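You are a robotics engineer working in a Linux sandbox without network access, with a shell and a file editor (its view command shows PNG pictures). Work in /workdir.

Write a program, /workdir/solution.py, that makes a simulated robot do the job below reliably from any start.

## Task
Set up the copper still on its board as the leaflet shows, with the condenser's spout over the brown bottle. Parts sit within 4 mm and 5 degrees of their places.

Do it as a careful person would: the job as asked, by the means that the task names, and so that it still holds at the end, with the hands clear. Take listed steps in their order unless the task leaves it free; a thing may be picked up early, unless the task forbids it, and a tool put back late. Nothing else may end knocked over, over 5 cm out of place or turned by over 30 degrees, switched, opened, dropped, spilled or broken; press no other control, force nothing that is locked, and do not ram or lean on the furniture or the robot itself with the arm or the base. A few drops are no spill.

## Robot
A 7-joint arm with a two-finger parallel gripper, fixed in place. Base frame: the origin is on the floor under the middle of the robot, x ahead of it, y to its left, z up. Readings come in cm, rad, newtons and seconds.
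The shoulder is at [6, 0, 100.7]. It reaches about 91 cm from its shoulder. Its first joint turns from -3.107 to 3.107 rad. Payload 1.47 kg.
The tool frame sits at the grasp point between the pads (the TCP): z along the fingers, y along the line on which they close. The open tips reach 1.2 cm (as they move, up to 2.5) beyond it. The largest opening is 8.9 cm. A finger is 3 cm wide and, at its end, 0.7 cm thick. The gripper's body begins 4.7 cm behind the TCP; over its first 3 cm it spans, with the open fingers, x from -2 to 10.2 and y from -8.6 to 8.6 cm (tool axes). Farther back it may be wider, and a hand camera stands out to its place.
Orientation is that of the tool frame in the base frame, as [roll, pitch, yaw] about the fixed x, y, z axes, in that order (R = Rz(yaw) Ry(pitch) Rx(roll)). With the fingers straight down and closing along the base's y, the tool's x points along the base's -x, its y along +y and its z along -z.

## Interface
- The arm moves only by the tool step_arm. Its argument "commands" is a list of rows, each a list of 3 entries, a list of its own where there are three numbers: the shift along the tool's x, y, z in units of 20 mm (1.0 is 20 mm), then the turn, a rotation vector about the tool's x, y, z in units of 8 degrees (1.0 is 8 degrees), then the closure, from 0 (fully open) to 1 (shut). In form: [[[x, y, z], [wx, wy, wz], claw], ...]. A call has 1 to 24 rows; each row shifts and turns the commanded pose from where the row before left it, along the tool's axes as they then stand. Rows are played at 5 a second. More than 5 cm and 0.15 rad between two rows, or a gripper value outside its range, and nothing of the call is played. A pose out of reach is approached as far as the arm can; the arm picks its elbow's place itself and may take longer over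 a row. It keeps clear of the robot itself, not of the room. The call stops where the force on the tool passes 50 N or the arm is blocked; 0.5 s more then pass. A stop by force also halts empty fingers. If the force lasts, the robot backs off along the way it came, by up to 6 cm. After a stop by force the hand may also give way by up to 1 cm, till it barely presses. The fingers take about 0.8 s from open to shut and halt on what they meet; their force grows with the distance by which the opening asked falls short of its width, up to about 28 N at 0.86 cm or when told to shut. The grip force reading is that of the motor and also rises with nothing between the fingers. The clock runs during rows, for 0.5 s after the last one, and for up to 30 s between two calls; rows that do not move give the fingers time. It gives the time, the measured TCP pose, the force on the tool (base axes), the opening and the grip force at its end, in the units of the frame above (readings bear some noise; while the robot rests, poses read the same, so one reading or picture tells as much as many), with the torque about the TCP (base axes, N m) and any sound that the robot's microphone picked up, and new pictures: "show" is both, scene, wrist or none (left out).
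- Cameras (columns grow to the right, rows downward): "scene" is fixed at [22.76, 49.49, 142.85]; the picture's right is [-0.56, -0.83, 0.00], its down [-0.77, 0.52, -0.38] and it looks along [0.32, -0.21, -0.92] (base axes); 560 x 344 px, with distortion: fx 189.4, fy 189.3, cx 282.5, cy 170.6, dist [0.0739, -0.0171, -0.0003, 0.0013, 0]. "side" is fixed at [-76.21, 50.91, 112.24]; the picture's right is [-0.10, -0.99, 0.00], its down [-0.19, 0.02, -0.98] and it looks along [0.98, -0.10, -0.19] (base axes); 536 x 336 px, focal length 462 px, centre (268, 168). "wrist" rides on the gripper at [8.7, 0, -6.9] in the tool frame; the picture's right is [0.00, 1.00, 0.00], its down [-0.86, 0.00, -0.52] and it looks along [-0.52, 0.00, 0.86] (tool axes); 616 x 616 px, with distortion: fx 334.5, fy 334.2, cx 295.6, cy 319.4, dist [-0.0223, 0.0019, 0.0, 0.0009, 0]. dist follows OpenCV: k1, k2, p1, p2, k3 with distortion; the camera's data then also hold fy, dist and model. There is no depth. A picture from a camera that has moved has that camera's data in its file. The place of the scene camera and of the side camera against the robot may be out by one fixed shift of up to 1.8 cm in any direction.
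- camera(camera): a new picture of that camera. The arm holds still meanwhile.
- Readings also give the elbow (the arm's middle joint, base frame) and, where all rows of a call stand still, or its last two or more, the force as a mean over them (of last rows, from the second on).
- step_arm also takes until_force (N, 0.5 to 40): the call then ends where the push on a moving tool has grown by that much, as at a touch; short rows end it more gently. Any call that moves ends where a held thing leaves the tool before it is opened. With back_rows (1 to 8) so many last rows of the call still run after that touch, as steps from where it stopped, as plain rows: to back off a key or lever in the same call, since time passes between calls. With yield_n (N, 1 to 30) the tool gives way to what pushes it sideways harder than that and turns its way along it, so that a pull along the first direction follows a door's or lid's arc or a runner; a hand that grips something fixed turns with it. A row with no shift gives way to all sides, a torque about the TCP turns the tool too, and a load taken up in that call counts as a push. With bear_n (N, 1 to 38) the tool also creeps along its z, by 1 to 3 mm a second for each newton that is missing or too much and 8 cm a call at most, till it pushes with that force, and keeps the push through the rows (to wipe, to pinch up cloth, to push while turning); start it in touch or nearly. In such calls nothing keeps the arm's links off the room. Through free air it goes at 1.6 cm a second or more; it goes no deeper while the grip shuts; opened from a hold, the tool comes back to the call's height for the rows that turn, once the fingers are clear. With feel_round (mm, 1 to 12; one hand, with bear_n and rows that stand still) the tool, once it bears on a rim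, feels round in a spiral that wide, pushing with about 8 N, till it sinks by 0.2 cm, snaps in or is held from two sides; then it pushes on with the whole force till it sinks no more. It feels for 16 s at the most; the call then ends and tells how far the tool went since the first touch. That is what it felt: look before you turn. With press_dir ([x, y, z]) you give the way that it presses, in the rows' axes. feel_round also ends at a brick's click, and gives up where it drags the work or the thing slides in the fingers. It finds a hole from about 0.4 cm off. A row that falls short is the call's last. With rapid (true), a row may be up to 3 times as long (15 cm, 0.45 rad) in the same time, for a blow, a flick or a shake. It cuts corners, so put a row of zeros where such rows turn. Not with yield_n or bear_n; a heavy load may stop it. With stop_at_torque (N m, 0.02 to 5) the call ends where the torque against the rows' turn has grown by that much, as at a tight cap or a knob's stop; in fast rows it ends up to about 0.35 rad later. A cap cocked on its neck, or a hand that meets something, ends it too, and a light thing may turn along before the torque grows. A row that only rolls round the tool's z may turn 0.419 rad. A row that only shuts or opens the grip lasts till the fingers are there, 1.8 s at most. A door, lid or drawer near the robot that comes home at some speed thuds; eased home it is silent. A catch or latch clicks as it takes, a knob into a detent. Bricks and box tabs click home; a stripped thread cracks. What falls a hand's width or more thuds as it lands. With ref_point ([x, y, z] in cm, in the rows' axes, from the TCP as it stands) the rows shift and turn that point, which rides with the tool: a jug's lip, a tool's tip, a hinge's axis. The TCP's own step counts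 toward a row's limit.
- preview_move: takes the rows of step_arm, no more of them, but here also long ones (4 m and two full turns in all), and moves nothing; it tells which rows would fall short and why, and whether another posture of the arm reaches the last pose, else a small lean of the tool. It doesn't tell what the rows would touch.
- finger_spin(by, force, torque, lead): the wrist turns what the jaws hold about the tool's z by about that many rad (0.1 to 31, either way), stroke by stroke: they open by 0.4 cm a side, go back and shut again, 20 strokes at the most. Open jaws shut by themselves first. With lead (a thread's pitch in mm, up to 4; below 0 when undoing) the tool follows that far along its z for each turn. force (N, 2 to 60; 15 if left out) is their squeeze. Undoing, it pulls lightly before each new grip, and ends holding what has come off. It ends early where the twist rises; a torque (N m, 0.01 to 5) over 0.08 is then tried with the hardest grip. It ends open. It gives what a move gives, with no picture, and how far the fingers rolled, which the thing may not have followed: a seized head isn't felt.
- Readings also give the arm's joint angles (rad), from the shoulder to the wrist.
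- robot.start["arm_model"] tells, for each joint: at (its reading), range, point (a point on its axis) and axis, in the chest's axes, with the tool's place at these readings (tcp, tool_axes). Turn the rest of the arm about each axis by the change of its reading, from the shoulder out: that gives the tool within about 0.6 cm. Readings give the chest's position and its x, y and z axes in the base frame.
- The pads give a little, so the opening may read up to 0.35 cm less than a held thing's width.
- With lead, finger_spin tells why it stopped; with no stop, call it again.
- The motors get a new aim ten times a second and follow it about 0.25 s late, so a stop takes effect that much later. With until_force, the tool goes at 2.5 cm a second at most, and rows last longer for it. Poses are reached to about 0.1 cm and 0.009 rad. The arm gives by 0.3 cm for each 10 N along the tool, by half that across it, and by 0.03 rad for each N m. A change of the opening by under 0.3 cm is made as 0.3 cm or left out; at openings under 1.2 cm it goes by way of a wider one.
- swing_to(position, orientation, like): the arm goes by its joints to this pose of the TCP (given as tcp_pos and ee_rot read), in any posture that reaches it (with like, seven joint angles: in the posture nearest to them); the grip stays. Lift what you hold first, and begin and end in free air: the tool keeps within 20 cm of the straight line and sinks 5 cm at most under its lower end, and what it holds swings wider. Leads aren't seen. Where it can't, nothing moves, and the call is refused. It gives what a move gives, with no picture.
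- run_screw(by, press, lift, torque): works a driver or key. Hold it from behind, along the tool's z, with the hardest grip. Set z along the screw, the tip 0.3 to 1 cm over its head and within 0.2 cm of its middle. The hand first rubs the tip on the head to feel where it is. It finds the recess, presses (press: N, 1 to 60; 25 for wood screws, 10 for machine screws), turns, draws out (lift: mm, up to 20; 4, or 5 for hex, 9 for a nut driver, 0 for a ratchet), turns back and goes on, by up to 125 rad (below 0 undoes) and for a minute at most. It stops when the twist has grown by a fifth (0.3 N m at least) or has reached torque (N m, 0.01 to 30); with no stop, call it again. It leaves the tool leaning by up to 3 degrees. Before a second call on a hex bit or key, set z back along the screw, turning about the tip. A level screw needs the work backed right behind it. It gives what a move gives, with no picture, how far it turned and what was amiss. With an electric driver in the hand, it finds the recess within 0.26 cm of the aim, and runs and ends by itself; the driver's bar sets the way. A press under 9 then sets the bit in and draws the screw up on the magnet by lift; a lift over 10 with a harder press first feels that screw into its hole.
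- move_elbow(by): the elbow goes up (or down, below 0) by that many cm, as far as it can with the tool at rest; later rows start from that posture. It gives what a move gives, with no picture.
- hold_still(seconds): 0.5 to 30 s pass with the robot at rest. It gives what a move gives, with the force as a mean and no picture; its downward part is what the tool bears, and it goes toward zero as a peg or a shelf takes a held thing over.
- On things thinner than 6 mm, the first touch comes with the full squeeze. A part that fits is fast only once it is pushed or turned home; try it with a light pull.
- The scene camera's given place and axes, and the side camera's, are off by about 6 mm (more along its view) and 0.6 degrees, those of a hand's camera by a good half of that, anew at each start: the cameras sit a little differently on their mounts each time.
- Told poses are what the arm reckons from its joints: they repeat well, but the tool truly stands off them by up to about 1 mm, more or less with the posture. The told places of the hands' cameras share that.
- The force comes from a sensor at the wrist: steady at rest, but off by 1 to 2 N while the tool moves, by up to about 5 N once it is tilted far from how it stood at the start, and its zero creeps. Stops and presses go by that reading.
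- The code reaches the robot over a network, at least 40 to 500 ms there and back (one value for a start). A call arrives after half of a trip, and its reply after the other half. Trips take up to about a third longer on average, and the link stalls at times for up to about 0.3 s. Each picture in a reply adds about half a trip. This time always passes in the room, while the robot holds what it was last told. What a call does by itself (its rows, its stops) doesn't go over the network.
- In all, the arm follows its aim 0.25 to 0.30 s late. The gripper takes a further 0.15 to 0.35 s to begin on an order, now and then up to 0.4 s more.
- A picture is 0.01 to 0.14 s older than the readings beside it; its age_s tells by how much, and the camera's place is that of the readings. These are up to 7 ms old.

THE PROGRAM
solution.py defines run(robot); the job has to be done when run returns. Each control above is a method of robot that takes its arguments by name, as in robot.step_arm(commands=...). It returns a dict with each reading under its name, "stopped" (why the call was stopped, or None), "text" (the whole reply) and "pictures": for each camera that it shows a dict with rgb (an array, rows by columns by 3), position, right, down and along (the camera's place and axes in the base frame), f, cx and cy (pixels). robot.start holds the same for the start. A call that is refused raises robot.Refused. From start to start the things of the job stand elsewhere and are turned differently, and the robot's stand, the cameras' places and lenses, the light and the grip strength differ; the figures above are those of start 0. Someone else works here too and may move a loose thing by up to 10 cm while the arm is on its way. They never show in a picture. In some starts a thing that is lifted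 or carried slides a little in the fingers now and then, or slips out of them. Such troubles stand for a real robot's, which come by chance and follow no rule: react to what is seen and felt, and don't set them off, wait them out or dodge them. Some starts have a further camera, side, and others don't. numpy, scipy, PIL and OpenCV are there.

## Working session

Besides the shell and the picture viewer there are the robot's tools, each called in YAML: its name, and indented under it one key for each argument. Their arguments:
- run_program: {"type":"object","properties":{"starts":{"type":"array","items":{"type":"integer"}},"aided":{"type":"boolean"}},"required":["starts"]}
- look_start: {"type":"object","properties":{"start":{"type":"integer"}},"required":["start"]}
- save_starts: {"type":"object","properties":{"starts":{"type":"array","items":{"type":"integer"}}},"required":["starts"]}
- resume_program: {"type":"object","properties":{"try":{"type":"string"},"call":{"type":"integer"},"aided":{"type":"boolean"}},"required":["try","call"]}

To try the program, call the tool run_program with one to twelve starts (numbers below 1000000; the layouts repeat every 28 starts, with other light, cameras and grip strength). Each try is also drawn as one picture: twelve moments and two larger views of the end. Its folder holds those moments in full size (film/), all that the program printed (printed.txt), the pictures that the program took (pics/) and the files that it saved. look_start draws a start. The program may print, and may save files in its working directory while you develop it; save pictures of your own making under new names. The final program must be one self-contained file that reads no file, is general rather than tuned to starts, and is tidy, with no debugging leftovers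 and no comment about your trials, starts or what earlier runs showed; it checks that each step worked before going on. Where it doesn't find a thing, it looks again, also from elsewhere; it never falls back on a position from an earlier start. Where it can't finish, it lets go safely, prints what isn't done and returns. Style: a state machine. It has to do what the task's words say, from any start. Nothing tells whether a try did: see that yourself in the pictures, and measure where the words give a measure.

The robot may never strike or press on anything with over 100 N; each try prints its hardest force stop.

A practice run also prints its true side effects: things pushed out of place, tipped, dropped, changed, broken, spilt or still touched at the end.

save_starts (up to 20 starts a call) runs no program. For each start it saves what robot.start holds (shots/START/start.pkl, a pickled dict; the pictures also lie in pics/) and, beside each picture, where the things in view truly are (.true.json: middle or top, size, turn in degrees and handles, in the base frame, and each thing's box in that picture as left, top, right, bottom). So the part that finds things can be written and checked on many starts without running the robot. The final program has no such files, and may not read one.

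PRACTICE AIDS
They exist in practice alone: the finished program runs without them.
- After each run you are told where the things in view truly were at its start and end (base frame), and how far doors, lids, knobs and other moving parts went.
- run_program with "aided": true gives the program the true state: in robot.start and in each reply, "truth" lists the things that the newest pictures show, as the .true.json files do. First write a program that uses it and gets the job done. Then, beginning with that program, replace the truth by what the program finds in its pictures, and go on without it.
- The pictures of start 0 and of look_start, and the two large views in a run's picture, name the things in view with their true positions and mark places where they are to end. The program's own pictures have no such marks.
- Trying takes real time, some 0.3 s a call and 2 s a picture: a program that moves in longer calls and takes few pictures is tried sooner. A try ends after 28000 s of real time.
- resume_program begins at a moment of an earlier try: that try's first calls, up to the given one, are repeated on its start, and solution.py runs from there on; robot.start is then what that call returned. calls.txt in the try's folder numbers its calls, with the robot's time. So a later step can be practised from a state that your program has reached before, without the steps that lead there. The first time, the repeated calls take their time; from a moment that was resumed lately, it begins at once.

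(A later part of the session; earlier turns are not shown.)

```bash
cd /workdir; cat src/50_find.py src/55_bench.py
```

```text
# ---------------------------------------------------------------------------
# Finding things
# ---------------------------------------------------------------------------

def edge_match(thing, views, others=(), shifts=np.zeros((1, 3))):
    """How well the thing's contour lies on edges, for each shift of the thing."""
    total, count = np.zeros(len(shifts)), 12
    for view in views:
        points, normal = visible_contour(view, thing, others)
        stride = 1 + len(points) * len(shifts) // 150000
        direction = np.round(np.arctan2(normal[::stride, 1], normal[::stride, 0]) * BINS / np.pi).astype(int) % BINS
        pixels = view.pixel(view.project(thing.pose(points[::stride]) + shifts[:, None]))
        total += stride * view.edges()[direction, pixels].sum(1) / 127
        count += len(points)
    return total / count


def colour_match(thing, views, others=()):
    """How much of the thing's visible face has its own colours."""
    total, count = 0.0, 4.0
    for view in views:
        points, materials, area = thing.shape.face(thing.pose.local(view.pose.p))
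        points = thing.pose(points)
        area = area * in_sight(view, points, others)
        total += area @ view.colours()[view.pixel(view.project(points)), materials]
        count += area.sum()
    return total / count


def match(thing, views, others=()):
    return float(np.sqrt(max(edge_match(thing, views, others)[0], 0) * colour_match(thing, views, others)))


def slide(things, views, others, span, axes=np.eye(3)):
    """Each thing shifted within span to where its contour matches best; the best match first."""
    pixel = min(norm(view.pose.p - things[0].centre) / view.K[0, 0] for view in views)
    step = max(2.2 * pixel, max(span) / (6 if min(span) else 20))
    shifts = np.array(list(itertools.product(*[step * np.arange(-int(half / step), int(half / step) + 1)
                                               for half in span]))) @ axes.T
    scores = np.array([edge_match(thing, views, others, shifts) for thing in things])
    return [Thing(things[i].shape, things[i].pose.shifted(shifts[scores[i].argmax()]))
            for i in np.argsort(-scores.max(1))]


def snap(thing, views, slack, others=(), span=(1.0, 1.0, 0), turns=(0,)):
    """Shift a thing within span and turn it to where its contour matches best, then refine it."""
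    turned = [Thing(thing.shape, thing.pose.turned(rotation(UP * turn), thing.centre)) for turn in turns]
    return refine(slide(turned, views, others, span)[0], views, slack, others)


def share_in_sight(thing, view, others):
    whole = len(thing.shape.contour(thing.pose.local(view.pose.p))[0])
    return len(visible_contour(view, thing, others)[0]) / max(whole, 1)


def best_views(thing, views, others, count):
    """The views that show most of the thing, and largest."""
    return sorted(views, key=lambda view: -share_in_sight(thing, view, others) / norm(view.pose.p - thing.centre))[:count]


def attitudes(shape):
    """Rotations that cover all the ways in which the shape can be turned."""
    step = rad(9 if shape is PIPE else 15)
    spins = np.arange(40) * step if shape is PIPE else [0]
    angles = [(spin, lean, yaw) for lean in np.arange(0, np.pi + 0.01, step) for spin in spins
              for yaw in np.linspace(0, 2 * np.pi, 1 + int(2 * np.pi * abs(np.sin(lean)) / step), endpoint=False)]
    return Rotation.from_euler("zyz", angles).as_matrix()


class Evidence:
    """Cells in a box above the table, and how much each looks like each material from all sides."""

    def __init__(self, views, frame, size, cell):
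        self.frame, self.cell = frame, cell  # the frame lies in a lower corner of the box
        cells = frame(np.stack(np.meshgrid(*[np.arange(0, side, cell) for side in size], indexing="ij"), -1))
        total, count = np.float32(0.5 * np.log(0.1)), 0.5
        for view in views:
            uv = view.project(cells)
            seen = view.shows(uv)[..., None]
            total = total + np.log(view.colours()[view.pixel(uv)].astype(np.float32) + 0.1) * seen
            count = count + seen
        likeness = (np.exp(total / count) - 0.1) * np.clip(count / 2 - 0.25, 0, 1) ** 2
        self.likeness = np.ascontiguousarray(likeness.transpose(3, 0, 1, 2), np.float32)

    @staticmethod
    def probes(shape, lowest):
        """Points that should have the shape's colours (weight above 0) and points round it that should not.

        lowest tells how far the surface at such a point may face down."""
        rows = []
        for material in np.unique(shape.materials):
            own = np.flatnonzero((shape.materials == material) & (shape.normals[:, 2] >= lowest))
            chosen = np.random.default_rng(0).permutation(own)[:50]
            points, normals = shape.skin[chosen], shape.normals[chosen]
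            halo = points + 1.4 * normals
            for group, weight in ((points - 0.2 * normals, 1.0), (halo[shape.distance(halo, 1.0) > 0.9], -0.5)):
                rows += [(*point, material, weight * np.sqrt(len(own)) / len(chosen)) for point in group]
        rows = np.array(rows, np.float32)
        return rows[:, :3], rows[:, 3].astype(int), rows[:, 4] / np.maximum(rows[:, 4], 0).sum()

    def padded(self, shape):
        """The likenesses with more cells all round, enough to hold the shape, and how many those are."""
        rim = int((norm(np.ptp(shape.bounds.box, axis=0)) + 2) / self.cell) + 1
        wider = np.pad(self.likeness, [(0, 0), (rim, rim), (rim, rim), (0, 0)], mode="edge")
        return np.pad(wider, [(0, 0)] * 3 + [(rim, rim)]), rim

    def standing(self, shape, height, spins, count):
        """The likeliest things of that shape that stand upright at that height."""
        (padded, rim), (rows, columns, _) = self.padded(shape), self.likeness.shape[1:]
        points, materials, weights = self.probes(shape, -0.5)
        poses, scores = [Pose.upright(UP * height, 2 * np.pi * i / spins) for i in range(spins)], []
        for pose in poses:
            cells = np.round(pose(points) / self.cell).astype(int) + rim
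            scores.append(sum(weight * padded[material, i:i + rows, j:j + columns, k]
                              for (i, j, k), material, weight in zip(cells.tolist(), materials, weights)))
        scores, found, reach = np.array(scores), [], int(np.ceil(1.6 / self.cell))
        least = max(0.3 * scores.max(), 0.02)
        while len(found) < count and scores.max() > least:
            r, i, j = np.unravel_index(scores.argmax(), scores.shape)
            found.append(Thing(shape, self.frame @ poses[r].shifted(self.cell * vec(i, j, 0))))
            alike = [shape is not BOARD or abs(wrap(pose.yaw - poses[r].yaw)) < rad(30) for pose in poses]
            scores[alike, max(i - reach, 0):i + reach + 1, max(j - reach, 0):j + reach + 1] = 0
        return found

    def tumbled(self, shape, count):
        """For each of the likeliest places, the likeliest things of that shape in any attitude."""
        (padded, rim), size = self.padded(shape), np.ptp(shape.bounds.box, axis=0) / self.cell
        points, materials, weights = self.probes(shape, -1.0)
        anchor, turns = vec(6.05, 0, 7.55) if shape is PIPE else shape.centre, attitudes(shape)
        strides = np.array(padded.strides) // padded.itemsize
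        steps = (np.round((points - anchor) @ turns.transpose(0, 2, 1) / self.cell).astype(int) + rim) @ strides[1:]
        steps += materials * strides[0]
        lowest = ((shape.skin - anchor) @ turns[:, 2].T).min(0)
        tint = np.tensordot(np.bincount(materials, np.maximum(weights, 0), len(PALETTE)), self.likeness, 1)
        inner, outer = (gaussian_filter(tint, share * size.min(), mode="nearest") for share in (0.25, 0.7))
        blobs = (inner - 1.4 * outer).ravel()
        cells, groups = np.indices(tint.shape).reshape(3, -1).T, []
        for _ in range(2 * count):
            near = np.flatnonzero(norm(cells - cells[blobs.argmax()]) < 0.5 * norm(size) + 1)
            spots = cells[near[np.argsort(-blobs[near])[:80 if shape is PIPE else 250]]]
            blobs[near] = -1
            scores = np.array([padded.take(steps + spot @ strides[1:]) @ weights for spot in spots])
            scores[self.cell * spots[:, 2:] + lowest < -1.2] = 0  # it would reach into the table
            best = np.argsort(-scores.max(0))[:70]
            poses = [self.frame @ Pose(self.cell * spots[scores[:, i].argmax()], turns[i]) @ Pose(-anchor) for i in best]
            groups.append((scores.max(), [Thing(shape, pose) for pose in poses]))
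        groups.sort(key=lambda group: -group[0])
        return [things for score, things in groups[:count] if score > max(0.3 * groups[0][0], 0.02)]


# ---------------------------------------------------------------------------
# What is known of the table
# ---------------------------------------------------------------------------

# How far a fit may shift along, and turn about, x, y and z.
STANDING = (0.5, 0.5, 0, 0, 0, 0)
STANDING_KEYED = (0.5, 0.5, 0, 0, 0, 0.08)
PERCHED = (0.3, 0.3, 0.3, 0, 0, 0.03)
TUMBLED = (0.5, 0.5, 0.5, 0.15, 0.15, 0.15)
IN_HAND = (0.1, 0.03, 0.1, 0.003, 0.02, 0.003)
UNMOVED = (0.03, 0.03, 0.03, 0, 0, 0)
# How well a fit has to match the pictures.
SURE, LIKELY, DOUBTFUL = 0.38, 0.28, 0.2
OUTLINED = 0.24  # by its edges alone, as in deep shade
PLAY = 0.08  # how far a part may be set off the middle of its base


def fit_board(rough, views):
    turned = [Thing(BOARD, pose) for pose in spun(rough.pose, np.arange(-7.5, 8, 1.5))]
    fits = [refine(board, views, (1, 1, 0.7, 0, 0, 0.04)) for board in slide(turned, views, (), (1.4, 1.4, 1.8))[:4]]
    return max(fits, key=lambda board: match(board, views))


def find_board(views, height, around):
    """The board's pose, or None."""
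    evidence = Evidence(views, Pose(around * [1, 1, 0] + vec(-60, -60, height)), (120, 120, 11.5), 0.9)
    boards = [fit_board(board, views) for board in evidence.standing(BOARD, 0, 60, 3)]
    best = max(boards, key=lambda board: match(board, views), default=None)
    return best.pose if best and match(best, views) > SURE else None


def clarity(fit, views, others):
    return edge_match(fit, views, others)[0] * np.sqrt(colour_match(fit, views, others))


def support(fit, views, others):
    """How much of the pictures a fit accounts for; for telling fits of the same thing apart."""
    length = sum(len(visible_contour(view, fit, others)[0]) for view in views)
    return length * max(edge_match(fit, views, others)[0] - 0.05, 0) * np.sqrt(colour_match(fit, views, others))


def slid(thing, view, downs, others, loose):
    """The best fit of a thing in the fingers that may have slid one of the ways down; if loose, swung too."""
    hand = view.tool
    pivot, turns = hand(UP * finger_reach(view.width)), rad([-10, -5, 0, 5, 10] if loose else [0])
    swung = [thing.pose.turned(rotation(hand.R[:, 1] * turn), pivot) for turn in turns]
    fits = []
    for down, far in itertools.product(downs, np.arange(0, 1.9, 0.3)):
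        rough = [Thing(thing.shape, pose.shifted(far * down)) for pose in swung]
        best = slide(rough, [view], others, (0.5 if loose else 0.2, 0, 0.2), hand.R)[0]
        fits.append(refine(best, [view], IN_HAND, others, hand.R))
    return max(fits, key=lambda fit: clarity(fit, [view], others))


def shown(fit, views, others):
    """Whether the views bear out a fit of a thing that is expected there."""
    return match(fit, views, others) > DOUBTFUL or edge_match(fit, views, others)[0] > OUTLINED


def settle(rough, views, others, table):
    """The best fit that comes of rough guesses at one place; an upright one in case of doubt."""
    def worth(fit):
        return support(fit, views, others) * (not fit.sinks_into(table))

    others = [other for other in others if other.distance(rough[0].centre, 20.0) < 20]
    views = best_views(rough[0], views, others, 6)
    rough = sorted(slide(rough, views[:3], others, (0.9, 0.9, 0.9)), key=lambda thing: thing.sinks_into(table - 0.3))
    fit = max((refine(refine(thing, views, TUMBLED, others), views, TUMBLED, others) for thing in rough[:6]), key=worth)
    if fit.fallen:
        return fit.lifted_onto(table)
    righted = Thing(fit.shape, fit.pose.turned(turn_onto(fit.pose.axis, UP), fit.centre))
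    righted = snap(righted, views, PERCHED, others, (0.6, 0.6, 0.3))
    return fit if worth(fit) > 1.1 * worth(righted) else righted


def grounded(shape, R):
    """The pose in which the shape, turned that way, rests over the origin."""
    return Pose(-R @ shape.centre * [1, 1, 0] - UP * (shape.skin @ R[2]).min(), R)


def with_spout(poses, views, others):
    """The cup at that one of the poses, which differ in their turn, at which its spout matches the views best."""
    others = [Thing(CUP_BODY, poses[0]), *others]
    poses = sorted(poses, key=lambda pose: -colour_match(Thing(SPOUT, pose), views, others))[:20]
    return Thing(CUP, max(poses, key=lambda pose: match(Thing(SPOUT, pose), views, others)))


class Bench:
    """The board, what stands round it, and the parts whose places are known."""

    def __init__(self, frame):
        self.things = {}
        self.fixed = set(FITTINGS)  # what is in its place for good
        self.shaken = {"thermometer"}  # parts that may not stand upright
        self.cluttered = True  # whether unknown things may stand on the table
        self.set_board(frame)
        self.set_leaflet(frame @ Pose((6, -10, 0), rotation(vec(0, LEAFLET_LEAN, 0))))

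    def set_board(self, frame):
        self.frame, self.table = frame, frame.p[2]
        self.things.update({name: Thing(shape, frame @ Pose(at)) for name, (shape, at) in FITTINGS.items()})

    def set_leaflet(self, pose):
        self.things.update(leaflet=Thing(LEAFLET, pose), foot=Thing(LEAFLET_FOOT, Pose.upright(pose.p, pose.yaw)))

    def others(self, *names):
        return [thing for name, thing in self.things.items() if name not in names]

    def obstacles(self, *names):
        ground = CLUTTER if self.cluttered else TABLE
        return self.others(*names) + [Thing(ground, self.frame), Thing(SURROUNDINGS, self.frame)]

    def missing(self):
        return [part for part in PARTS.values() if part.name not in self.things]

    def loose(self):
        return [name for name in PARTS if name not in self.fixed]

    def bases(self, part):
        return ("head", "coil") if part.shape is PIPE else (part.base,)

    def place(self, part):
        """Where the part belongs, given where its base stands."""
        base = self.things[part.base].pose
        if part.shape is PIPE:
            head, coil = (self.things[name].pose(UP * self.things[name].shape.height) for name in self.bases(part))
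            yaw = np.arctan2(*(coil - head)[1::-1])
            middle = (head + coil) / 2 * [1, 1, 0] + UP * (base.p[2] + part.seat)
            return Pose.upright(middle - level(yaw, PIPE_SPAN / 2), yaw)
        if part.shape is DIAL:
            return Pose.upright(base(WELL + UP * part.seat))
        root, foot = part.base, base(UP * part.seat)
        while root in PARTS:
            root = PARTS[root].base
        off = (self.things[root].pose.p - foot) * [1, 1, 0]  # the play in each joint serves to keep the stack plumb
        return Pose.upright(foot + unit(off) * min(norm(off), PLAY), self.frame.yaw - np.pi / 2)

    def in_place(self, part, leeway=rad(4)):
        pose, place = self.things[part.name].pose, self.place(part)
        off, turn = pose.p - place.p, abs(wrap(pose.yaw - place.yaw)) * part.shape.keyed
        return norm(off[:2]) < 0.55 and abs(off[2]) < 0.4 and pose.lean < rad(5) and turn < leeway

    def burden(self, name):
        """The part that stands on that one, or None."""
        return next((part.name for part in PARTS.values()
                     if part.base == name and part.name in self.things and self.in_place(part)), None)

    def with_part(self, name, pose):
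        bench = copy.copy(self)
        bench.things = {**self.things, name: Thing(PARTS[name].shape, pose)}
        return bench

    def with_placed(self, names):
        """The bench as it will be with these parts in their places."""
        return reduce(lambda bench, name: bench.with_part(name, bench.place(PARTS[name])), names, self)

    def at_turn_of(self, name):
        return self.with_placed(self.loose()[:self.loose().index(name)])

    def free_spots(self, part, robot):
        """Points on the table where the part can wait without being in the way, the best first."""
        spots = self.frame(list(itertools.product(np.arange(-17, 14, 2.5), np.arange(-31, 32, 2.5), [0])))
        above = spots[:, None] + UP * vec(1.5, 5, 9, 15, 23)[:, None]
        around = [thing for name, thing in self.things.items() if name != part.name or not thing.fallen]
        around += self.with_placed(PARTS).others() + [Thing(SURROUNDINGS, self.frame)]
        gaps = np.array([thing.distance(above, 18.0).min(1) for thing in around])
        to_edge = np.abs(self.frame.local(spots)[:, None, :2] - TABLE.bounds.box[:, :2]).min((1, 2))
        room = np.minimum(gaps.min(0), np.minimum(to_edge + 5, 13))
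        spare = np.min([gap - 5 * thing.fallen for thing, gap in zip(around, gaps)], 0)  # a fallen part needs more room
        order = np.argsort(0.15 * np.abs(norm((spots - robot)[:, :2]) - 52) - np.minimum(room, spare))
        return [spots[i] for i in order if room[i] > norm(part.shape.skin - part.shape.centre).max() + 0.5]

    def stands(self, part, robot):
        """Poses in which the part can wait upright."""
        if part.name in RACKED:
            return [self.things["rack"].pose @ pose for pose in RACKED[part.name]]
        return [Pose(spot) for spot in self.free_spots(part, robot)[:13:4]]

    def shifts(self, part, pose, robot):
        """Poses in which the part can wait the same way up as now."""
        return [Pose.upright(spot, turn) @ grounded(part.shape, pose.R)
                for spot in self.free_spots(part, robot)[:13:4] for turn in rad([0, 50, -50])]

    def berths(self, part, pose, robot):
        """Poses in which the part, now at that pose, can wait on its side; first those crosswise to the robot."""
        lying = grounded(part.shape, rotation(vec(np.copysign(part.lies, pose.R[2, 1]), 0, 0)))
        spots = self.free_spots(part, robot)[:13:4]
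        return [Pose.upright(spot, np.arctan2(*(robot - spot)[1::-1]) - np.arctan2(*lying.axis[1::-1]) + turn) @ lying
                for turns in rad([[-90, 90, -130], [-45, 45, 0]]) for spot in spots for turn in turns]

    def measure_fixtures(self, views):
        board = fit_board(Thing(BOARD, self.frame), views)
        self.set_board(board.pose)
        self.set_leaflet(snap(self.things["leaflet"], views, (0.5, 0.5, 0, 0, 0, 0.03), [board],
                              span=(3, 7, 0), turns=rad(np.arange(-5, 6))).pose)

    def refitted(self, name, views):
        """The known thing fitted to new views, or None if they don't show it near its place."""
        thing, others = self.things[name], self.others(name)
        slack = TUMBLED if not thing.upright else STANDING_KEYED if thing.shape.keyed else STANDING
        fit = snap(thing, views, slack, others, (0.5, 0.5, 0))
        if fit.shape is CUP:
            fit = refine(with_spout(spun(fit.pose, np.arange(-12, 13, 1.5)), views, others), views, slack, others)
        return fit.lifted_onto(self.table) if shown(fit, views, others) else None

    def relocated(self, name, views):
        """As refitted, for views from several sides and a part that may have come to rest askew or on something."""
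        thing, others = self.things[name], self.others(name)
        turns = [np.zeros(3)] + [level(way, lean) for way in rad(np.arange(0, 360, 45)) for lean in rad([10, 20])]
        rough = [Thing(thing.shape, thing.pose.turned(rotation(thing.pose.R @ turn), thing.centre)) for turn in turns]
        fit, plain = settle(rough, views, others, self.table), self.refitted(name, views)
        if plain and support(fit, views, others) < 1.1 * support(plain, views, others):
            return plain
        return fit if shown(fit, views, others) else None

    def gone(self, names, views):
        """Those of the things that one of the views should show, but that the views don't show."""
        def lacks(name):
            shares = [share_in_sight(self.things[name], view, self.others(name)) for view in views]
            showing = [view for view, share in zip(views, shares) if share > 0.3]
            return max(shares, default=0) > 0.7 and not self.refitted(name, showing)

        return [name for name in names if name in self.things and lacks(name)]

    def standing_guesses(self, part, evidence, views):
        """Fits of an upright part where the evidence is best, and at its place."""
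        known, shape = self.others(), CUP_BODY if part.shape is CUP else part.shape
        if shape is PIPE:
            fits = [snap(thing, views, STANDING_KEYED, self.hiding(thing), turns=rad([-3, 0, 3]))
                    for thing in evidence.standing(PIPE, -RACK.bounds.box[0, 2], 60, 3)]
        else:
            rough = evidence.standing(shape, 0, 1, 6)
            rough += [thing for thing in evidence.standing(shape, PLANK.height, 1, 6)
                      if self.things["plank"].distance(thing.pose.p, 1.0) < 0.3]
            fits = [snap(thing, views, STANDING, known) for thing in rough]
        if all(name in self.fixed for name in self.bases(part)):
            fits.append(snap(Thing(shape, self.place(part)), views, STANDING, known, span=(0.3, 0.3, 0)))
        return fits

    def any_guesses(self, part, evidence, views):
        """Fits of a part that may also lie, lean or rest on something; one for each place."""
        others, found = self.others(), []
        fits = [(1.0, settle(rough, views, others, self.table))
                for rough in evidence.tumbled(CUP_BODY if part.shape is CUP else part.shape, 3)]
        fits += [(1.1, fit) for fit in self.standing_guesses(part, evidence, views)]
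        for _, fit in sorted(fits, key=lambda each: -each[0] * support(each[1], views, self.hiding(each[1]))):
            if all(norm(fit.centre - other.centre) > 2.5 for other in found):
                found.append(fit)
        return found

    def hiding(self, guess):
        """What may hide a guess from view."""
        return self.others() + [Thing(RACK, guess.pose)] * (guess.shape is PIPE and "rack" not in self.things)

    def evidence(self, views, near):
        """What the views show besides the known things, all over the table or near a point."""
        low, high = TABLE.bounds.box[:, :2] + [[0.5], [-0.5]]
        if near is not None:
            middle = np.clip(self.frame.local(near)[:2], low, high)
            low, high = np.maximum(low, middle - 11), np.minimum(high, middle + 11)
        views = [view.without(*self.others("plank", "big ring", "small ring")) for view in views]
        return Evidence(views, self.frame @ Pose((*low, 0)), (*(high - low), 12.5), 0.6)

    def taken(self, thing):
        """Whether a loose part is known to stand at the thing's place."""
        return any(name in PARTS and name not in self.fixed and other.shape is not STOVE
                   and norm((thing.centre - other.centre)[:2]) < 2.2 for name, other in self.things.items())

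    def overlaps(self, thing):
        skin = thing.pose(thing.shape.skin)
        return (self.taken(thing) or thing.sinks_into(self.table)
                or any(np.mean(other.distance(skin, 0.0) < -0.3) > 0.15 for other in self.others()))

    def accept(self, part, thing, views):
        if thing.shape is STOVE and thing.pose.lean > rad(135):  # it looks the same either way up
            thing = Thing(STOVE, thing.pose @ from_below(STOVE.height))
        if thing.shape is CUP_BODY:
            thing = with_spout(spun(thing.pose, np.arange(0, 360, 3)), views, self.others())
        self.things[part.name] = thing
        if part.shape is PIPE and "rack" not in self.things:
            self.things["rack"] = Thing(RACK, thing.pose)

    def search(self, views, needed=SURE, near=None):
        """Look for the missing parts, first standing, then fallen. Returns the doubtful finds, the best first."""
        options = []
        for last in (False, False, True):
            parts = [part for part in self.missing() if last or part.name not in self.shaken]
            evidence, guesses = parts and self.evidence(views, near), self.any_guesses if last else self.standing_guesses
            options = [(match(thing, views, self.hiding(thing)), part, thing)
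                       for part in parts for thing in guesses(part, evidence, views)]
            options.sort(key=lambda option: -option[0])
            for score, part, thing in options:
                if score > needed and part.name not in self.things and not self.overlaps(thing):
                    self.accept(part, thing, views)
        return [(part, thing) for score, part, thing in options
                if score > DOUBTFUL and part.name not in self.things and not self.overlaps(thing)]
```

```bash
cd /workdir; cat src/60_arm.py src/70_plan.py src/75_grips.py
```

```text
# ---------------------------------------------------------------------------
# The arm
# ---------------------------------------------------------------------------

FINGERS_DOWN = np.diag([1.0, -1.0, -1.0])


def hand_pose(point, heading, tilt=0.0, roll=0.0):
    """The camera's side of the hand faces heading, and the fingers lean that way by tilt."""
    return Pose(point, rotation(UP * heading) @ rotation(vec(0, -tilt, 0)) @ rotation(vec(roll, 0, 0)) @ FINGERS_DOWN)


def hand_angles(pose):
    """Heading, tilt and roll of a hand pose."""
    R = pose.R
    return vec(np.arctan2(R[1, 0], R[0, 0]), np.arcsin(np.clip(R[2, 0], -1, 1)), np.arctan2(-R[2, 1], -R[2, 2]))


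def hand_balls(width):
    """The hand as balls (x, y, z, radius) in the tool frame; the fingers' corners have no radius."""
    half, tip = width / 2, finger_reach(width)
    balls = [(9.35, 0, -8.0, 2.1), (6.8, 0, -9.6, 1.6), (-3.8, 0, -9.8, 2.0), (-3.8, 0, -12.6, 2.0)]
    balls += [(x, y, z, 1.15) for x in (-1.2, 1.2) for y in (-3.7, -1.25, 1.25, 3.7) for z in (-5.7, -7.4)]
    balls += [(*level(angle, 3.4)[:2], -9.7, 1.8) for angle in rad(np.arange(0, 360, 36))]
    balls += [(0, 0, z, 5.2) for z in (-13, -16, -19, -22, -25)]
    base, knuckle, body = vec(half + 0.6, tip - 4.4), vec(4.1 + 0.8 * half, -4 - 0.5 * half), vec(3.2, -8.5)
    links = [base, (2 * base + knuckle) / 3, (base + 2 * knuckle) / 3, knuckle, (knuckle + body) / 2]
    for side in (-1, 1):
        balls += [(x, side * (half + y), tip - z, 0) for x in (-1.5, -0.5, 0.5, 1.5)
                  for y, z in ((0, 0), (0.7, 0), (0, 1.1), (1.3, 1.1), (0, 2.3), (1.4, 2.3), (0, 3.5), (1.55, 3.5))]
        balls += [(x, side * y, z, 1.2) for x in (-0.8, 0.8) for y, z in links]
    return np.array(balls)


class Kinematics:
    """The arm's joints, with the elbow kept straight above the line to the wrist."""

    MOVING = [0, 1, 3, 4, 5, 6]
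    LINK_RADIUS = 6.0

    def __init__(self, start):
        model = start["arm_model"]
        chest = Pose(start["chest position"], np.array(start["chest axes"]).T)
        self.at, self.range = np.array(model["at"]), np.array(model["range"])
        self.points = chest(model["point"])
        self.axes = unit(np.array(model["axis"]) @ chest.R.T)
        self.tool = chest @ Pose(model["tcp"], np.array(model["tool_axes"]).T)
        self.shoulder = self.points[1]
        self.stretch = norm(self.points[3] - self.shoulder) + norm(self.points[5] - self.points[3])

    def azimuth(self, point):
        return np.arctan2(point[..., 1] - self.shoulder[1], point[..., 0] - self.shoulder[0])

    def around(self, azimuth, radius, height):
        return self.shoulder * [1, 1, 0] + level(azimuth, radius) + UP * height

    def forward(self, joints):
        """For rows of joint angles: the TCP, the tool's axes, and each joint's point and axis."""
        R, p = np.tile(np.eye(3), (len(joints), 1, 1)), np.zeros((len(joints), 3))
        points, axes = [], []
        for point, axis, angle in zip(self.points, self.axes, (joints - self.at).T):
            points.append(R @ point + p)
            axes.append(R @ axis)
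            K = np.cross(np.eye(3), axis)
            R = R @ (np.eye(3) + np.sin(angle)[:, None, None] * K + (1 - np.cos(angle))[:, None, None] * (K @ K))
            p = points[-1] - R @ point
        return R @ self.tool.p + p, R @ self.tool.R, np.stack(points, 1), np.stack(axes, 1)

    def solve(self, places, frames):
        """Joint angles for tool poses, how much reach (cm) each has to spare, and points along the forearm."""
        joints = np.tile(vec(0, 0.3, 0, 1.8, 0, 1.3, 0), (len(places), 1))
        joints[:, 0] = self.azimuth(places - 25 * frames[:, :, 2])
        joints[:, 6] = wrap(joints[:, 0] - np.arctan2(frames[:, 0, 1], -frames[:, 1, 1]))
        for _ in range(14):
            p, R, points, axes = self.forward(joints)
            miss = np.c_[places - p, 20 * Rotation.from_matrix(frames @ R.transpose(0, 2, 1)).as_rotvec()]
            if norm(miss).max() < 0.02:
                break
            J = np.concatenate([np.cross(axes, p[:, None] - points), 20 * axes], 2)[:, self.MOVING]
            step = np.linalg.solve(J @ J.transpose(0, 2, 1) + np.eye(6), J @ miss[..., None])[..., 0]
            joints[:, self.MOVING] += step * np.minimum(1, 0.5 / np.abs(step).max(1, initial=1e-9))[:, None]
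        joints[:, 6] = wrap(joints[:, 6])
        spare = np.minimum.reduce([
            self.stretch - norm(points[:, 5] - self.shoulder) - 0.7,
            20 * (np.minimum(joints - self.range[:, 0], self.range[:, 1] - joints).min(1) - 0.2),
            20 * (joints[:, 5] - 0.15),
            20 * (1.4 - np.abs(joints[:, 4]))])
        forearm = points[:, 5, None] - np.arange(0, 31, 5)[:, None] * axes[:, 4, None]
        return joints, np.where(norm(miss) < 0.1, spare, -1.0), forearm

    def posture(self, pose):
        return self.solve(pose.p[None], pose.R[None])[0][0]

    def turning(self, a, b):
        """The change of the hand's angles from a to b, the way round that the last joint allows."""
        start, end, bearing = hand_angles(a), hand_angles(b), self.azimuth(np.array([a.p, b.p]))
        change = wrap(end - start)
        if abs(change[0]) > 0.3:
            change[0] = wrap(end[0] - bearing[1]) + wrap(bearing[1] - bearing[0]) - wrap(start[0] - bearing[0])
        return change

    def between(self, a, b, spacing=2.0, turn=0.12, eased=False):
        """Poses on the straight way from a to b."""
        start, change = hand_angles(a), self.turning(a, b)
        count = int(np.ceil(max(norm(b.p - a.p) / spacing, norm(change) / turn, 1e-6)))
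        pace = np.ones(count)
        if eased:
            pace = np.minimum(np.minimum(np.arange(count + 2) + 1, np.arange(count + 2, 0, -1)), 3.0)
        return [hand_pose(a.p + s * (b.p - a.p), *(start + s * change)) for s in np.cumsum(pace) / pace.sum()]


class Arm:
    """Sends moves to the robot and keeps its last readings."""

    def __init__(self, robot):
        self.robot, self.kin, self.mount = robot, Kinematics(robot.start), Mount()
        self.opening = OPEN
        self.aim = None  # the commanded pose, from which the next row counts
        self.read(robot.start)

    def read(self, reply):
        """Take in a reply; False if the robot stopped short."""
        self.pose = Pose(reply["tcp_pos"], Rotation.from_euler("xyz", reply["ee_rot"]).as_matrix())
        self.width, self.joints = reply["grip_width"], vec(*reply["joint angles"])
        self.force = norm(vec(*reply["wrist_force"]))
        if not self.aim or reply["stopped"] or "out of reach" in reply["text"] or not self.pose.near(self.aim, 1.5, 0.1):
            self.aim = self.pose
            return False
        return True

    def follow(self, poses, **options):
        """Go through the poses; False if the robot stopped short."""
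        claw = float(np.clip(1 - self.opening / OPEN, 0, 1))
        for first in range(0, len(poses), 24):
            rows = []
            for pose in poses[first:first + 24]:
                step = self.aim.inverse() @ pose
                rows.append([(step.p / 2).tolist(), (Rotation.from_matrix(step.R).as_rotvec() / rad(8)).tolist(), claw])
                self.aim = pose
            if not self.read(self.robot.step_arm(commands=rows, **options)):
                return False
        return True

    def travel(self, goal, spacing=3.5):
        """Go straight to a pose in free air; False if the hand stopped short or met something."""
        poses = [self.aim] + self.kin.between(self.aim, goal, spacing, 0.13, eased=True)
        if not self.follow(poses[1:]):
            return False
        if self.force > 8:
            self.follow(poses[-2:-7:-1])
            return False
        self.aim = self.pose  # rows count from one another, so errors would add up
        return self.pose.near(goal, 0.4, 0.03) or self.follow(self.kin.between(self.aim, goal, 0.4, 0.02))

    def creep(self, goal, spacing, force):
        """Go straight and slowly; False if the hand met something."""
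        poses = self.kin.between(self.aim, goal, spacing, 0.02) + [goal]
        for end in range(len(poses) % 24 or 24, len(poses) + 1, 24):
            if not self.follow(poses[max(end - 24, 0):end], until_force=force):
                return False
            if norm(self.pose.p - self.aim.p) > 0.25 + spacing:  # a touch too light to end the call
                self.follow([self.pose])
                return False
        return True

    def swing(self, pose):
        """Go to a pose in free air by the joints, ending with the elbow up."""
        try:
            reply = self.robot.swing_to(position=pose.p.tolist(), like=self.kin.posture(pose).tolist(),
                                        orientation=Rotation.from_matrix(pose.R).as_euler("xyz").tolist())
        except self.robot.Refused:
            return False
        self.aim = pose
        return self.read(reply)

    def grip(self, opening):
        self.opening = float(np.clip(opening, 0, OPEN))
        return self.follow([self.aim])

    def look(self):
        picture = self.robot.camera(camera="wrist")["pictures"]["wrist"]
        return View(picture, self.pose, self.width, self.mount)


# ---------------------------------------------------------------------------
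# Planning
# ---------------------------------------------------------------------------

ROOMY = 3.0
CAMERA = Pose((8.7, 0, -6.9), [[0, -0.857, -0.516], [1, 0, 0], [0, -0.516, 0.857]])


def stacked(poses):
    return np.array([pose.p for pose in poses]), np.array([pose.R for pose in poses])


def backed(hand, by, slant=0.0):
    """The hand drawn back along its fingers, or at a slant to them in the plane of the pads."""
    return hand.shifted(-by * hand.R @ vec(np.sin(slant), 0, np.cos(slant)))


def clearance(points, radii, obstacles):
    """For each obstacle and each row of balls, the least gap between them, ROOMY at the most."""
    gaps = np.full((len(obstacles), *points.shape[:2]), ROOMY)
    for thing, own in zip(obstacles, gaps):
        local = thing.pose.local(points)
        near = thing.shape.bounds.distance(local) - radii < ROOMY
        if near.any():
            size = np.broadcast_to(radii, near.shape)[near]
            own[near] = thing.shape.distance(local[near], ROOMY + size.max()) - size
    return np.minimum(gaps.min(2), ROOMY)


class Planner:
    """Finds poses and ways for the hand, given as balls with what it holds, among obstacles."""

    def __init__(self, kin, balls, obstacles):
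        self.kin, self.balls, self.obstacles = kin, balls, obstacles

    def gaps(self, poses):
        places, frames = stacked(poses)
        points = places[:, None] + self.balls[:, :3] @ frames.transpose(0, 2, 1)
        return clearance(points, self.balls[:, 3], self.obstacles)

    def assess(self, poses, reserve=0.0):
        """For each pose: the gap to each obstacle (-inf if out of reach), and how awkward the posture is."""
        joints, spare, forearm = self.kin.solve(*stacked(poses))
        gaps, able = np.full((len(self.obstacles), len(poses)), -np.inf), np.flatnonzero(spare > reserve)
        if len(able):
            gaps[:, able] = np.minimum(self.gaps([poses[i] for i in able]),
                                       clearance(forearm[able], np.array(self.kin.LINK_RADIUS), self.obstacles))
        return gaps, np.maximum(1 - spare / 4, 0) + (joints[:, 6] / 2.2) ** 4 + joints[:, 4] ** 2

    def rate(self, poses, reserve=0.0):
        """For each pose: the least gap, and a cost for tight gaps and awkward postures."""
        gaps, awkward = self.assess(poses, reserve)
        return gaps.min(0), awkward + 3 * np.sum(np.maximum(1 - gaps / 2, 0) ** 3, 0)

    def may_swing(self, joints, pose):
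        """Whether the hand stays clear, and much as it points, while the joints go to their proper posture."""
        poses = [Pose(*each) for each in zip(*self.kin.forward(np.linspace(joints, self.kin.posture(pose), 12))[:2])]
        return self.gaps(poses).min() > 2.5 and max(angle_between(each.axis, pose.axis) for each in poses) < rad(30)

    def effort(self, a, b):
        return np.hypot(norm(b.p - a.p), 20 * norm(self.kin.turning(a, b))) + 4

    def side_exits(self, pose):
        """Where the way straight up is tight: the roomiest poses to the side, and those above them."""
        if self.gaps([pose.shifted(UP * rise) for rise in (4, 8, 12)]).min() >= 2:
            return []
        shifts = [level(way, far) + UP * 1.5 for way in rad(np.arange(0, 360, 30)) for far in (4, 8)]
        shifts = [shift for shift in shifts
                  if self.gaps([pose.shifted(share * shift) for share in (0.33, 0.67, 1)]).min() > 0.4]
        shifts.sort(key=lambda shift: self.rate([pose.shifted(shift + UP * rise) for rise in (0, 4, 8, 12)])[1].sum())
        return [pose.shifted(shift + UP * rise) for shift in shifts[:4] for rise in (0, 6, 12)]

    def crossroads(self, ends):
        """Poses above the ends, and drawn in toward the robot, through which a way may lead."""
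        poses = []
        for end, other in (ends, ends[::-1]):
            poses += self.side_exits(end)
            azimuth, radius = self.kin.azimuth(end.p), norm((end.p - self.kin.shoulder)[:2])
            heights = [h for h in self.kin.shoulder[2] + np.arange(-14, 17, 5) if h > end.p[2] + 2]
            poses += [backed(end, by) for by in (4, 8, 14)] + [end.shifted(UP * by) for by in (3, 7)]
            for height, drawn in itertools.product([end.p[2]] + heights, (0, 7, 16)):
                if radius - drawn > 33 or (drawn == 0 and height > end.p[2]):
                    point = self.kin.around(azimuth, radius - drawn, height)
                    poses += [Pose(point, end.R), Pose(point, other.R), hand_pose(point, azimuth, rad(15))]
        return poses

    def route(self, start, goal, margin, height):
        """The stops of a short way from start to goal that keeps the margin and, mostly, that height; or None."""
        nodes = [start, goal] + self.crossroads([start, goal])
        gaps = self.rate(nodes)[0]
        nodes = nodes[:2] + [node for node, gap in zip(nodes[2:], gaps[2:]) if gap >= margin]
        low = [(node(self.balls[:, :3])[:, 2] - self.balls[:, 3]).min() < height for node in nodes]
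        costs = np.zeros((len(nodes), len(nodes)))
        for (i, a), (j, b) in itertools.combinations(enumerate(nodes), 2):
            costs[i, j] = self.effort(a, b) + 3 * norm((b.p - a.p)[:2]) * (low[i] or low[j])
        tight = [(end.p, gap - 0.2) for end, gap in zip(nodes, np.maximum(gaps[:2], -15))]
        floor, checked = np.minimum(self.assess([start, goal])[0].min(1, keepdims=True) - 0.2, 0.3), set()
        for _ in range(400):
            before = dijkstra(costs, directed=False, indices=1, return_predecessors=True)[1]
            if before[0] < 0:
                break
            way = [0]
            while way[-1] != 1:
                way.append(before[way[-1]])
            for i, j in zip(way, way[1:]):
                if (i, j) not in checked:
                    poses = self.kin.between(nodes[i], nodes[j], 1.5)
                    needed = [min(margin, *(gap + 0.15 * norm(pose.p - p) for p, gap in tight)) for pose in poses]
                    if (self.assess(poses)[0] < np.maximum(needed, floor)).any():
                        costs[i, j] = costs[j, i] = 0
                        break
                    checked.add((i, j))
            else:
                return [nodes[i] for i in way[1:]]
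        return None

    def vantages(self, target, distance, heading, tilt):
        """Hand poses that show the target from about that distance, the nearest to these angles first."""
        poses, costs = [], []
        for turn, lean, scale, above in itertools.product(
                rad(np.arange(-100, 101, 20)), rad(np.arange(-15, 61, 15)), (0.85, 1, 1.2), rad([-5, 10, 25])):
            hand = hand_pose(target, heading + turn, lean)
            camera = hand @ CAMERA
            poses.append(hand.shifted(target - camera(scale * distance * vec(0, -np.sin(above), np.cos(above)))))
            costs.append(turn ** 2 + 2 * (lean - tilt) ** 2 + 8 * (scale - 1) ** 2 + 3 * (above - rad(10)) ** 2)
        gaps, awkward = self.rate(poses, 0.5)
        return [poses[i] for i in np.argsort(np.array(costs) + 0.3 * awkward) if gaps[i] >= 2.5]

    def hover(self, pose, least):
        """The pose raised by least or more, till it is clear of everything."""
        poses = [pose.shifted(UP * (least + more)) for more in np.arange(0, 6.1, 0.5)]
        gaps = np.minimum(self.rate(poses)[0], 1.8)
        return poses[int(np.argmax(gaps > gaps.max() - 0.1))]


# ---------------------------------------------------------------------------
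# Choosing a grip
# ---------------------------------------------------------------------------

HEADINGS = rad(np.arange(0, 360, 10))
USUAL_TILTS = rad([0, 10, 20, 30])
ALL_TILTS = rad([-90, -80, -70, -60, -52, -45, -38, -30, -23, -15, 0, 10, 20, 30, 40, 50, 55, 60, 70, 80, 90])
SLANTS = rad([0, -25, 25])
STANDOFF = 6.0
EASY, HARD = 2.5, 7.0  # costs


@dataclass(eq=False)
class Pinch:
    """How the pads lie on a hold: tilted against its axis, with their leading corner past it by depth."""
    hold: Hold
    tilt: float
    depth: float
    rise: float  # that corner's height over the hold's low end

    @staticmethod
    def choices(hold, tilt, lying):
        """The deepest pinch and, for a lying part, shallow ones that stay above the table."""
        sin, cos, steep = abs(np.sin(tilt)), max(np.cos(tilt), 1e-6), abs(tilt) / rad(45)
        full = (1.5 + 1.4 * min(steep, 1)) * cos + np.clip(1.3 * steep - 1.3, 0, 0.9) * sin
        depths = [depth for depth in hold.width / 2 + vec(0.5, 0.15, -0.14, -0.36) if 0.3 < depth < full - 0.2]
        return [Pinch(hold, tilt, full, 3 * sin)] + [Pinch(hold, tilt, depth, sin * min(depth / cos, 3))
                                                     for depth in depths * lying]

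    @cached_property
    def hand(self):
        """The hand's pose in the hold's frame, with the camera on the side of x."""
        side = np.copysign(1, self.tilt)
        corner = hand_pose((side * self.depth, 0, self.hold.low + self.rise), 0, self.tilt)
        return corner @ Pose((-1.5 * side, 0, -finger_reach(self.hold.width)))

    @cached_property
    def contact(self):
        """The length of the line along which a pad bears."""
        line = self.hand.local(np.linspace(UP * self.hold.low, UP * self.hold.high, 40))
        on_pad = (np.abs(line[:, 0]) < 1.5) & (line[:, 2] < finger_reach(self.hold.width))
        return on_pad.mean() * (self.hold.high - self.hold.low)


@dataclass(eq=False)
class Grip:
    pinch: Pinch
    heading: float  # about the hold's axis or, if that is flat, about the part's

    @property
    def hold(self):
        return self.pinch.hold

    @property
    def frame(self):
        turn = Pose.upright((0, 0, 0), self.heading)
        return turn @ self.hold.frame if self.hold.flat else self.hold.frame @ turn

    @cached_property
    def hand(self):
        """The hand's pose in the part's frame."""
        return self.frame @ self.pinch.hand


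@cache
def grips_on(hold, tilt, lying):
    return [Grip(pinch, heading) for pinch in Pinch.choices(hold, tilt, lying) for heading in HEADINGS]


@dataclass
class Handling:
    """A way to move a part: by which grip, and to which pose."""
    part: Part
    grip: Grip
    goal: Pose
    cost: float


def level_enough(hand):
    """Whether the fingers point somewhat down and close along a nearly level line."""
    return (np.abs(hand_angles(hand)[1:]) < rad([76, 20])).all()


class GripFinder:
    """Finds grips on a part among obstacles. It shuns hand poses at which the fingers didn't get hold."""

    def __init__(self, kin, part, obstacles, misses=()):
        self.kin, self.part, self.obstacles, self.misses = kin, part, obstacles, misses

    def descents(self, hands, hold, pose):
        """For hand poses at the part: the cost of coming in and working the fingers, and the slant to come in at."""
        def add(costs, width, back, slant, least):
            able = np.flatnonzero(np.isfinite(costs))
            poses, balls = [backed(hands[i], back, slant) for i in able], hand_balls(width)
            if poses:
                gaps, cost = Planner(self.kin, balls, self.obstacles).rate(poses, 0.5)
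                own = Planner(self.kin, balls, [Thing(self.part.shape, pose)]).gaps(poses)[0]
                free = (gaps >= least) & (own > (-0.25 if width == hold.width else 0.05))
                costs[able] += np.where(free, cost / 3, np.inf)
            return costs

        there = add(add(np.zeros(len(hands)), hold.opening, 0, 0, 0.1), hold.width, 0, 0, 0.05)
        ways = []
        for slant in SLANTS:
            costs = np.where(ways[0] < there + 0.2, np.inf, there + 0.2) if ways else there.copy()
            ways.append(add(add(costs, hold.opening, STANDOFF / 2, slant, 0.2), hold.opening, STANDOFF, slant, 0.4))
        return np.min(ways, 0), SLANTS[np.argmin(ways, 0)]

    def demerit(self, grip, hand):
        """What speaks against a grip, apart from the room round it."""
        (_, tilt, roll), rank = hand_angles(hand), self.part.holds.index(grip.hold)
        crosswise = self.part.shape is PIPE and rank == 0 and np.cos(grip.heading) ** 2
        return (0.3 * min(rank, 3) + 0.5 * (tilt / rad(45) - 0.35) ** 2 + (roll / rad(12)) ** 2 + 2 * crosswise
                + 0.5 * max(1.2 - grip.pinch.contact, 0) + 3 * max(0.9 - grip.pinch.depth, 0)
                + 3 * sum(hand.near(miss, 2, rad(14)) for miss in self.misses))

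    def usable(self, grips, pose):
        """Those of the grips by which the hand can take, or leave, the part at that pose, with their costs."""
        found = {}
        for hold in self.part.holds:
            hands = {grip: pose @ grip.hand for grip in grips if grip.hold is hold}
            hands = {grip: hand for grip, hand in hands.items() if level_enough(hand)}
            for (grip, hand), cost in zip(hands.items(), self.descents(list(hands.values()), hold, pose)[0]):
                if np.isfinite(cost):
                    found[grip] = cost + self.demerit(grip, hand)
        return found

    def best_handling(self, pose, places, keyed):
        """The best way to take the part at pose and to leave it at one of the places, or None.

        Unless keyed, it may end turned about its own axis."""
        best = None
        for holds, tilts in ((self.part.holds[:1], USUAL_TILTS), (self.part.holds, ALL_TILTS)):
            grips = [grip for hold in holds for tilt in ([0.0] if hold.flat else tilts)
                     for grip in grips_on(hold, tilt, bool(pose.lean > FALLEN) and not hold.flat)]
            taken = self.usable(grips, pose)
            pinches = {grip.pinch for grip in taken}
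            grips = taken if keyed else [grip for grip in grips if grip.pinch in pinches]
            for place in places if taken else ():
                for (a, taking), (b, leaving) in itertools.product(taken.items(), self.usable(grips, place).items()):
                    if a is b or (a.pinch is b.pinch and not keyed):
                        turn = angle_between(pose.R @ a.hand.R[:, 1], place.R @ b.hand.R[:, 1])
                        if not best or taking + leaving + 0.1 * turn < best.cost:
                            best = Handling(self.part, a, place @ b.hand @ a.hand.inverse(), taking + leaving + 0.1 * turn)
                if best and best.cost < EASY:
                    return best
        return best


def laden_balls(width, held):
    """The hand's balls, and points on the thing that it holds (given in the tool frame)."""
    skin = held.pose(held.shape.skin)
    skin = skin[np.unique(np.round(skin / 1.2), axis=0, return_index=True)[1]]
    return np.vstack([hand_balls(width), np.c_[skin, np.zeros(len(skin))]])
```

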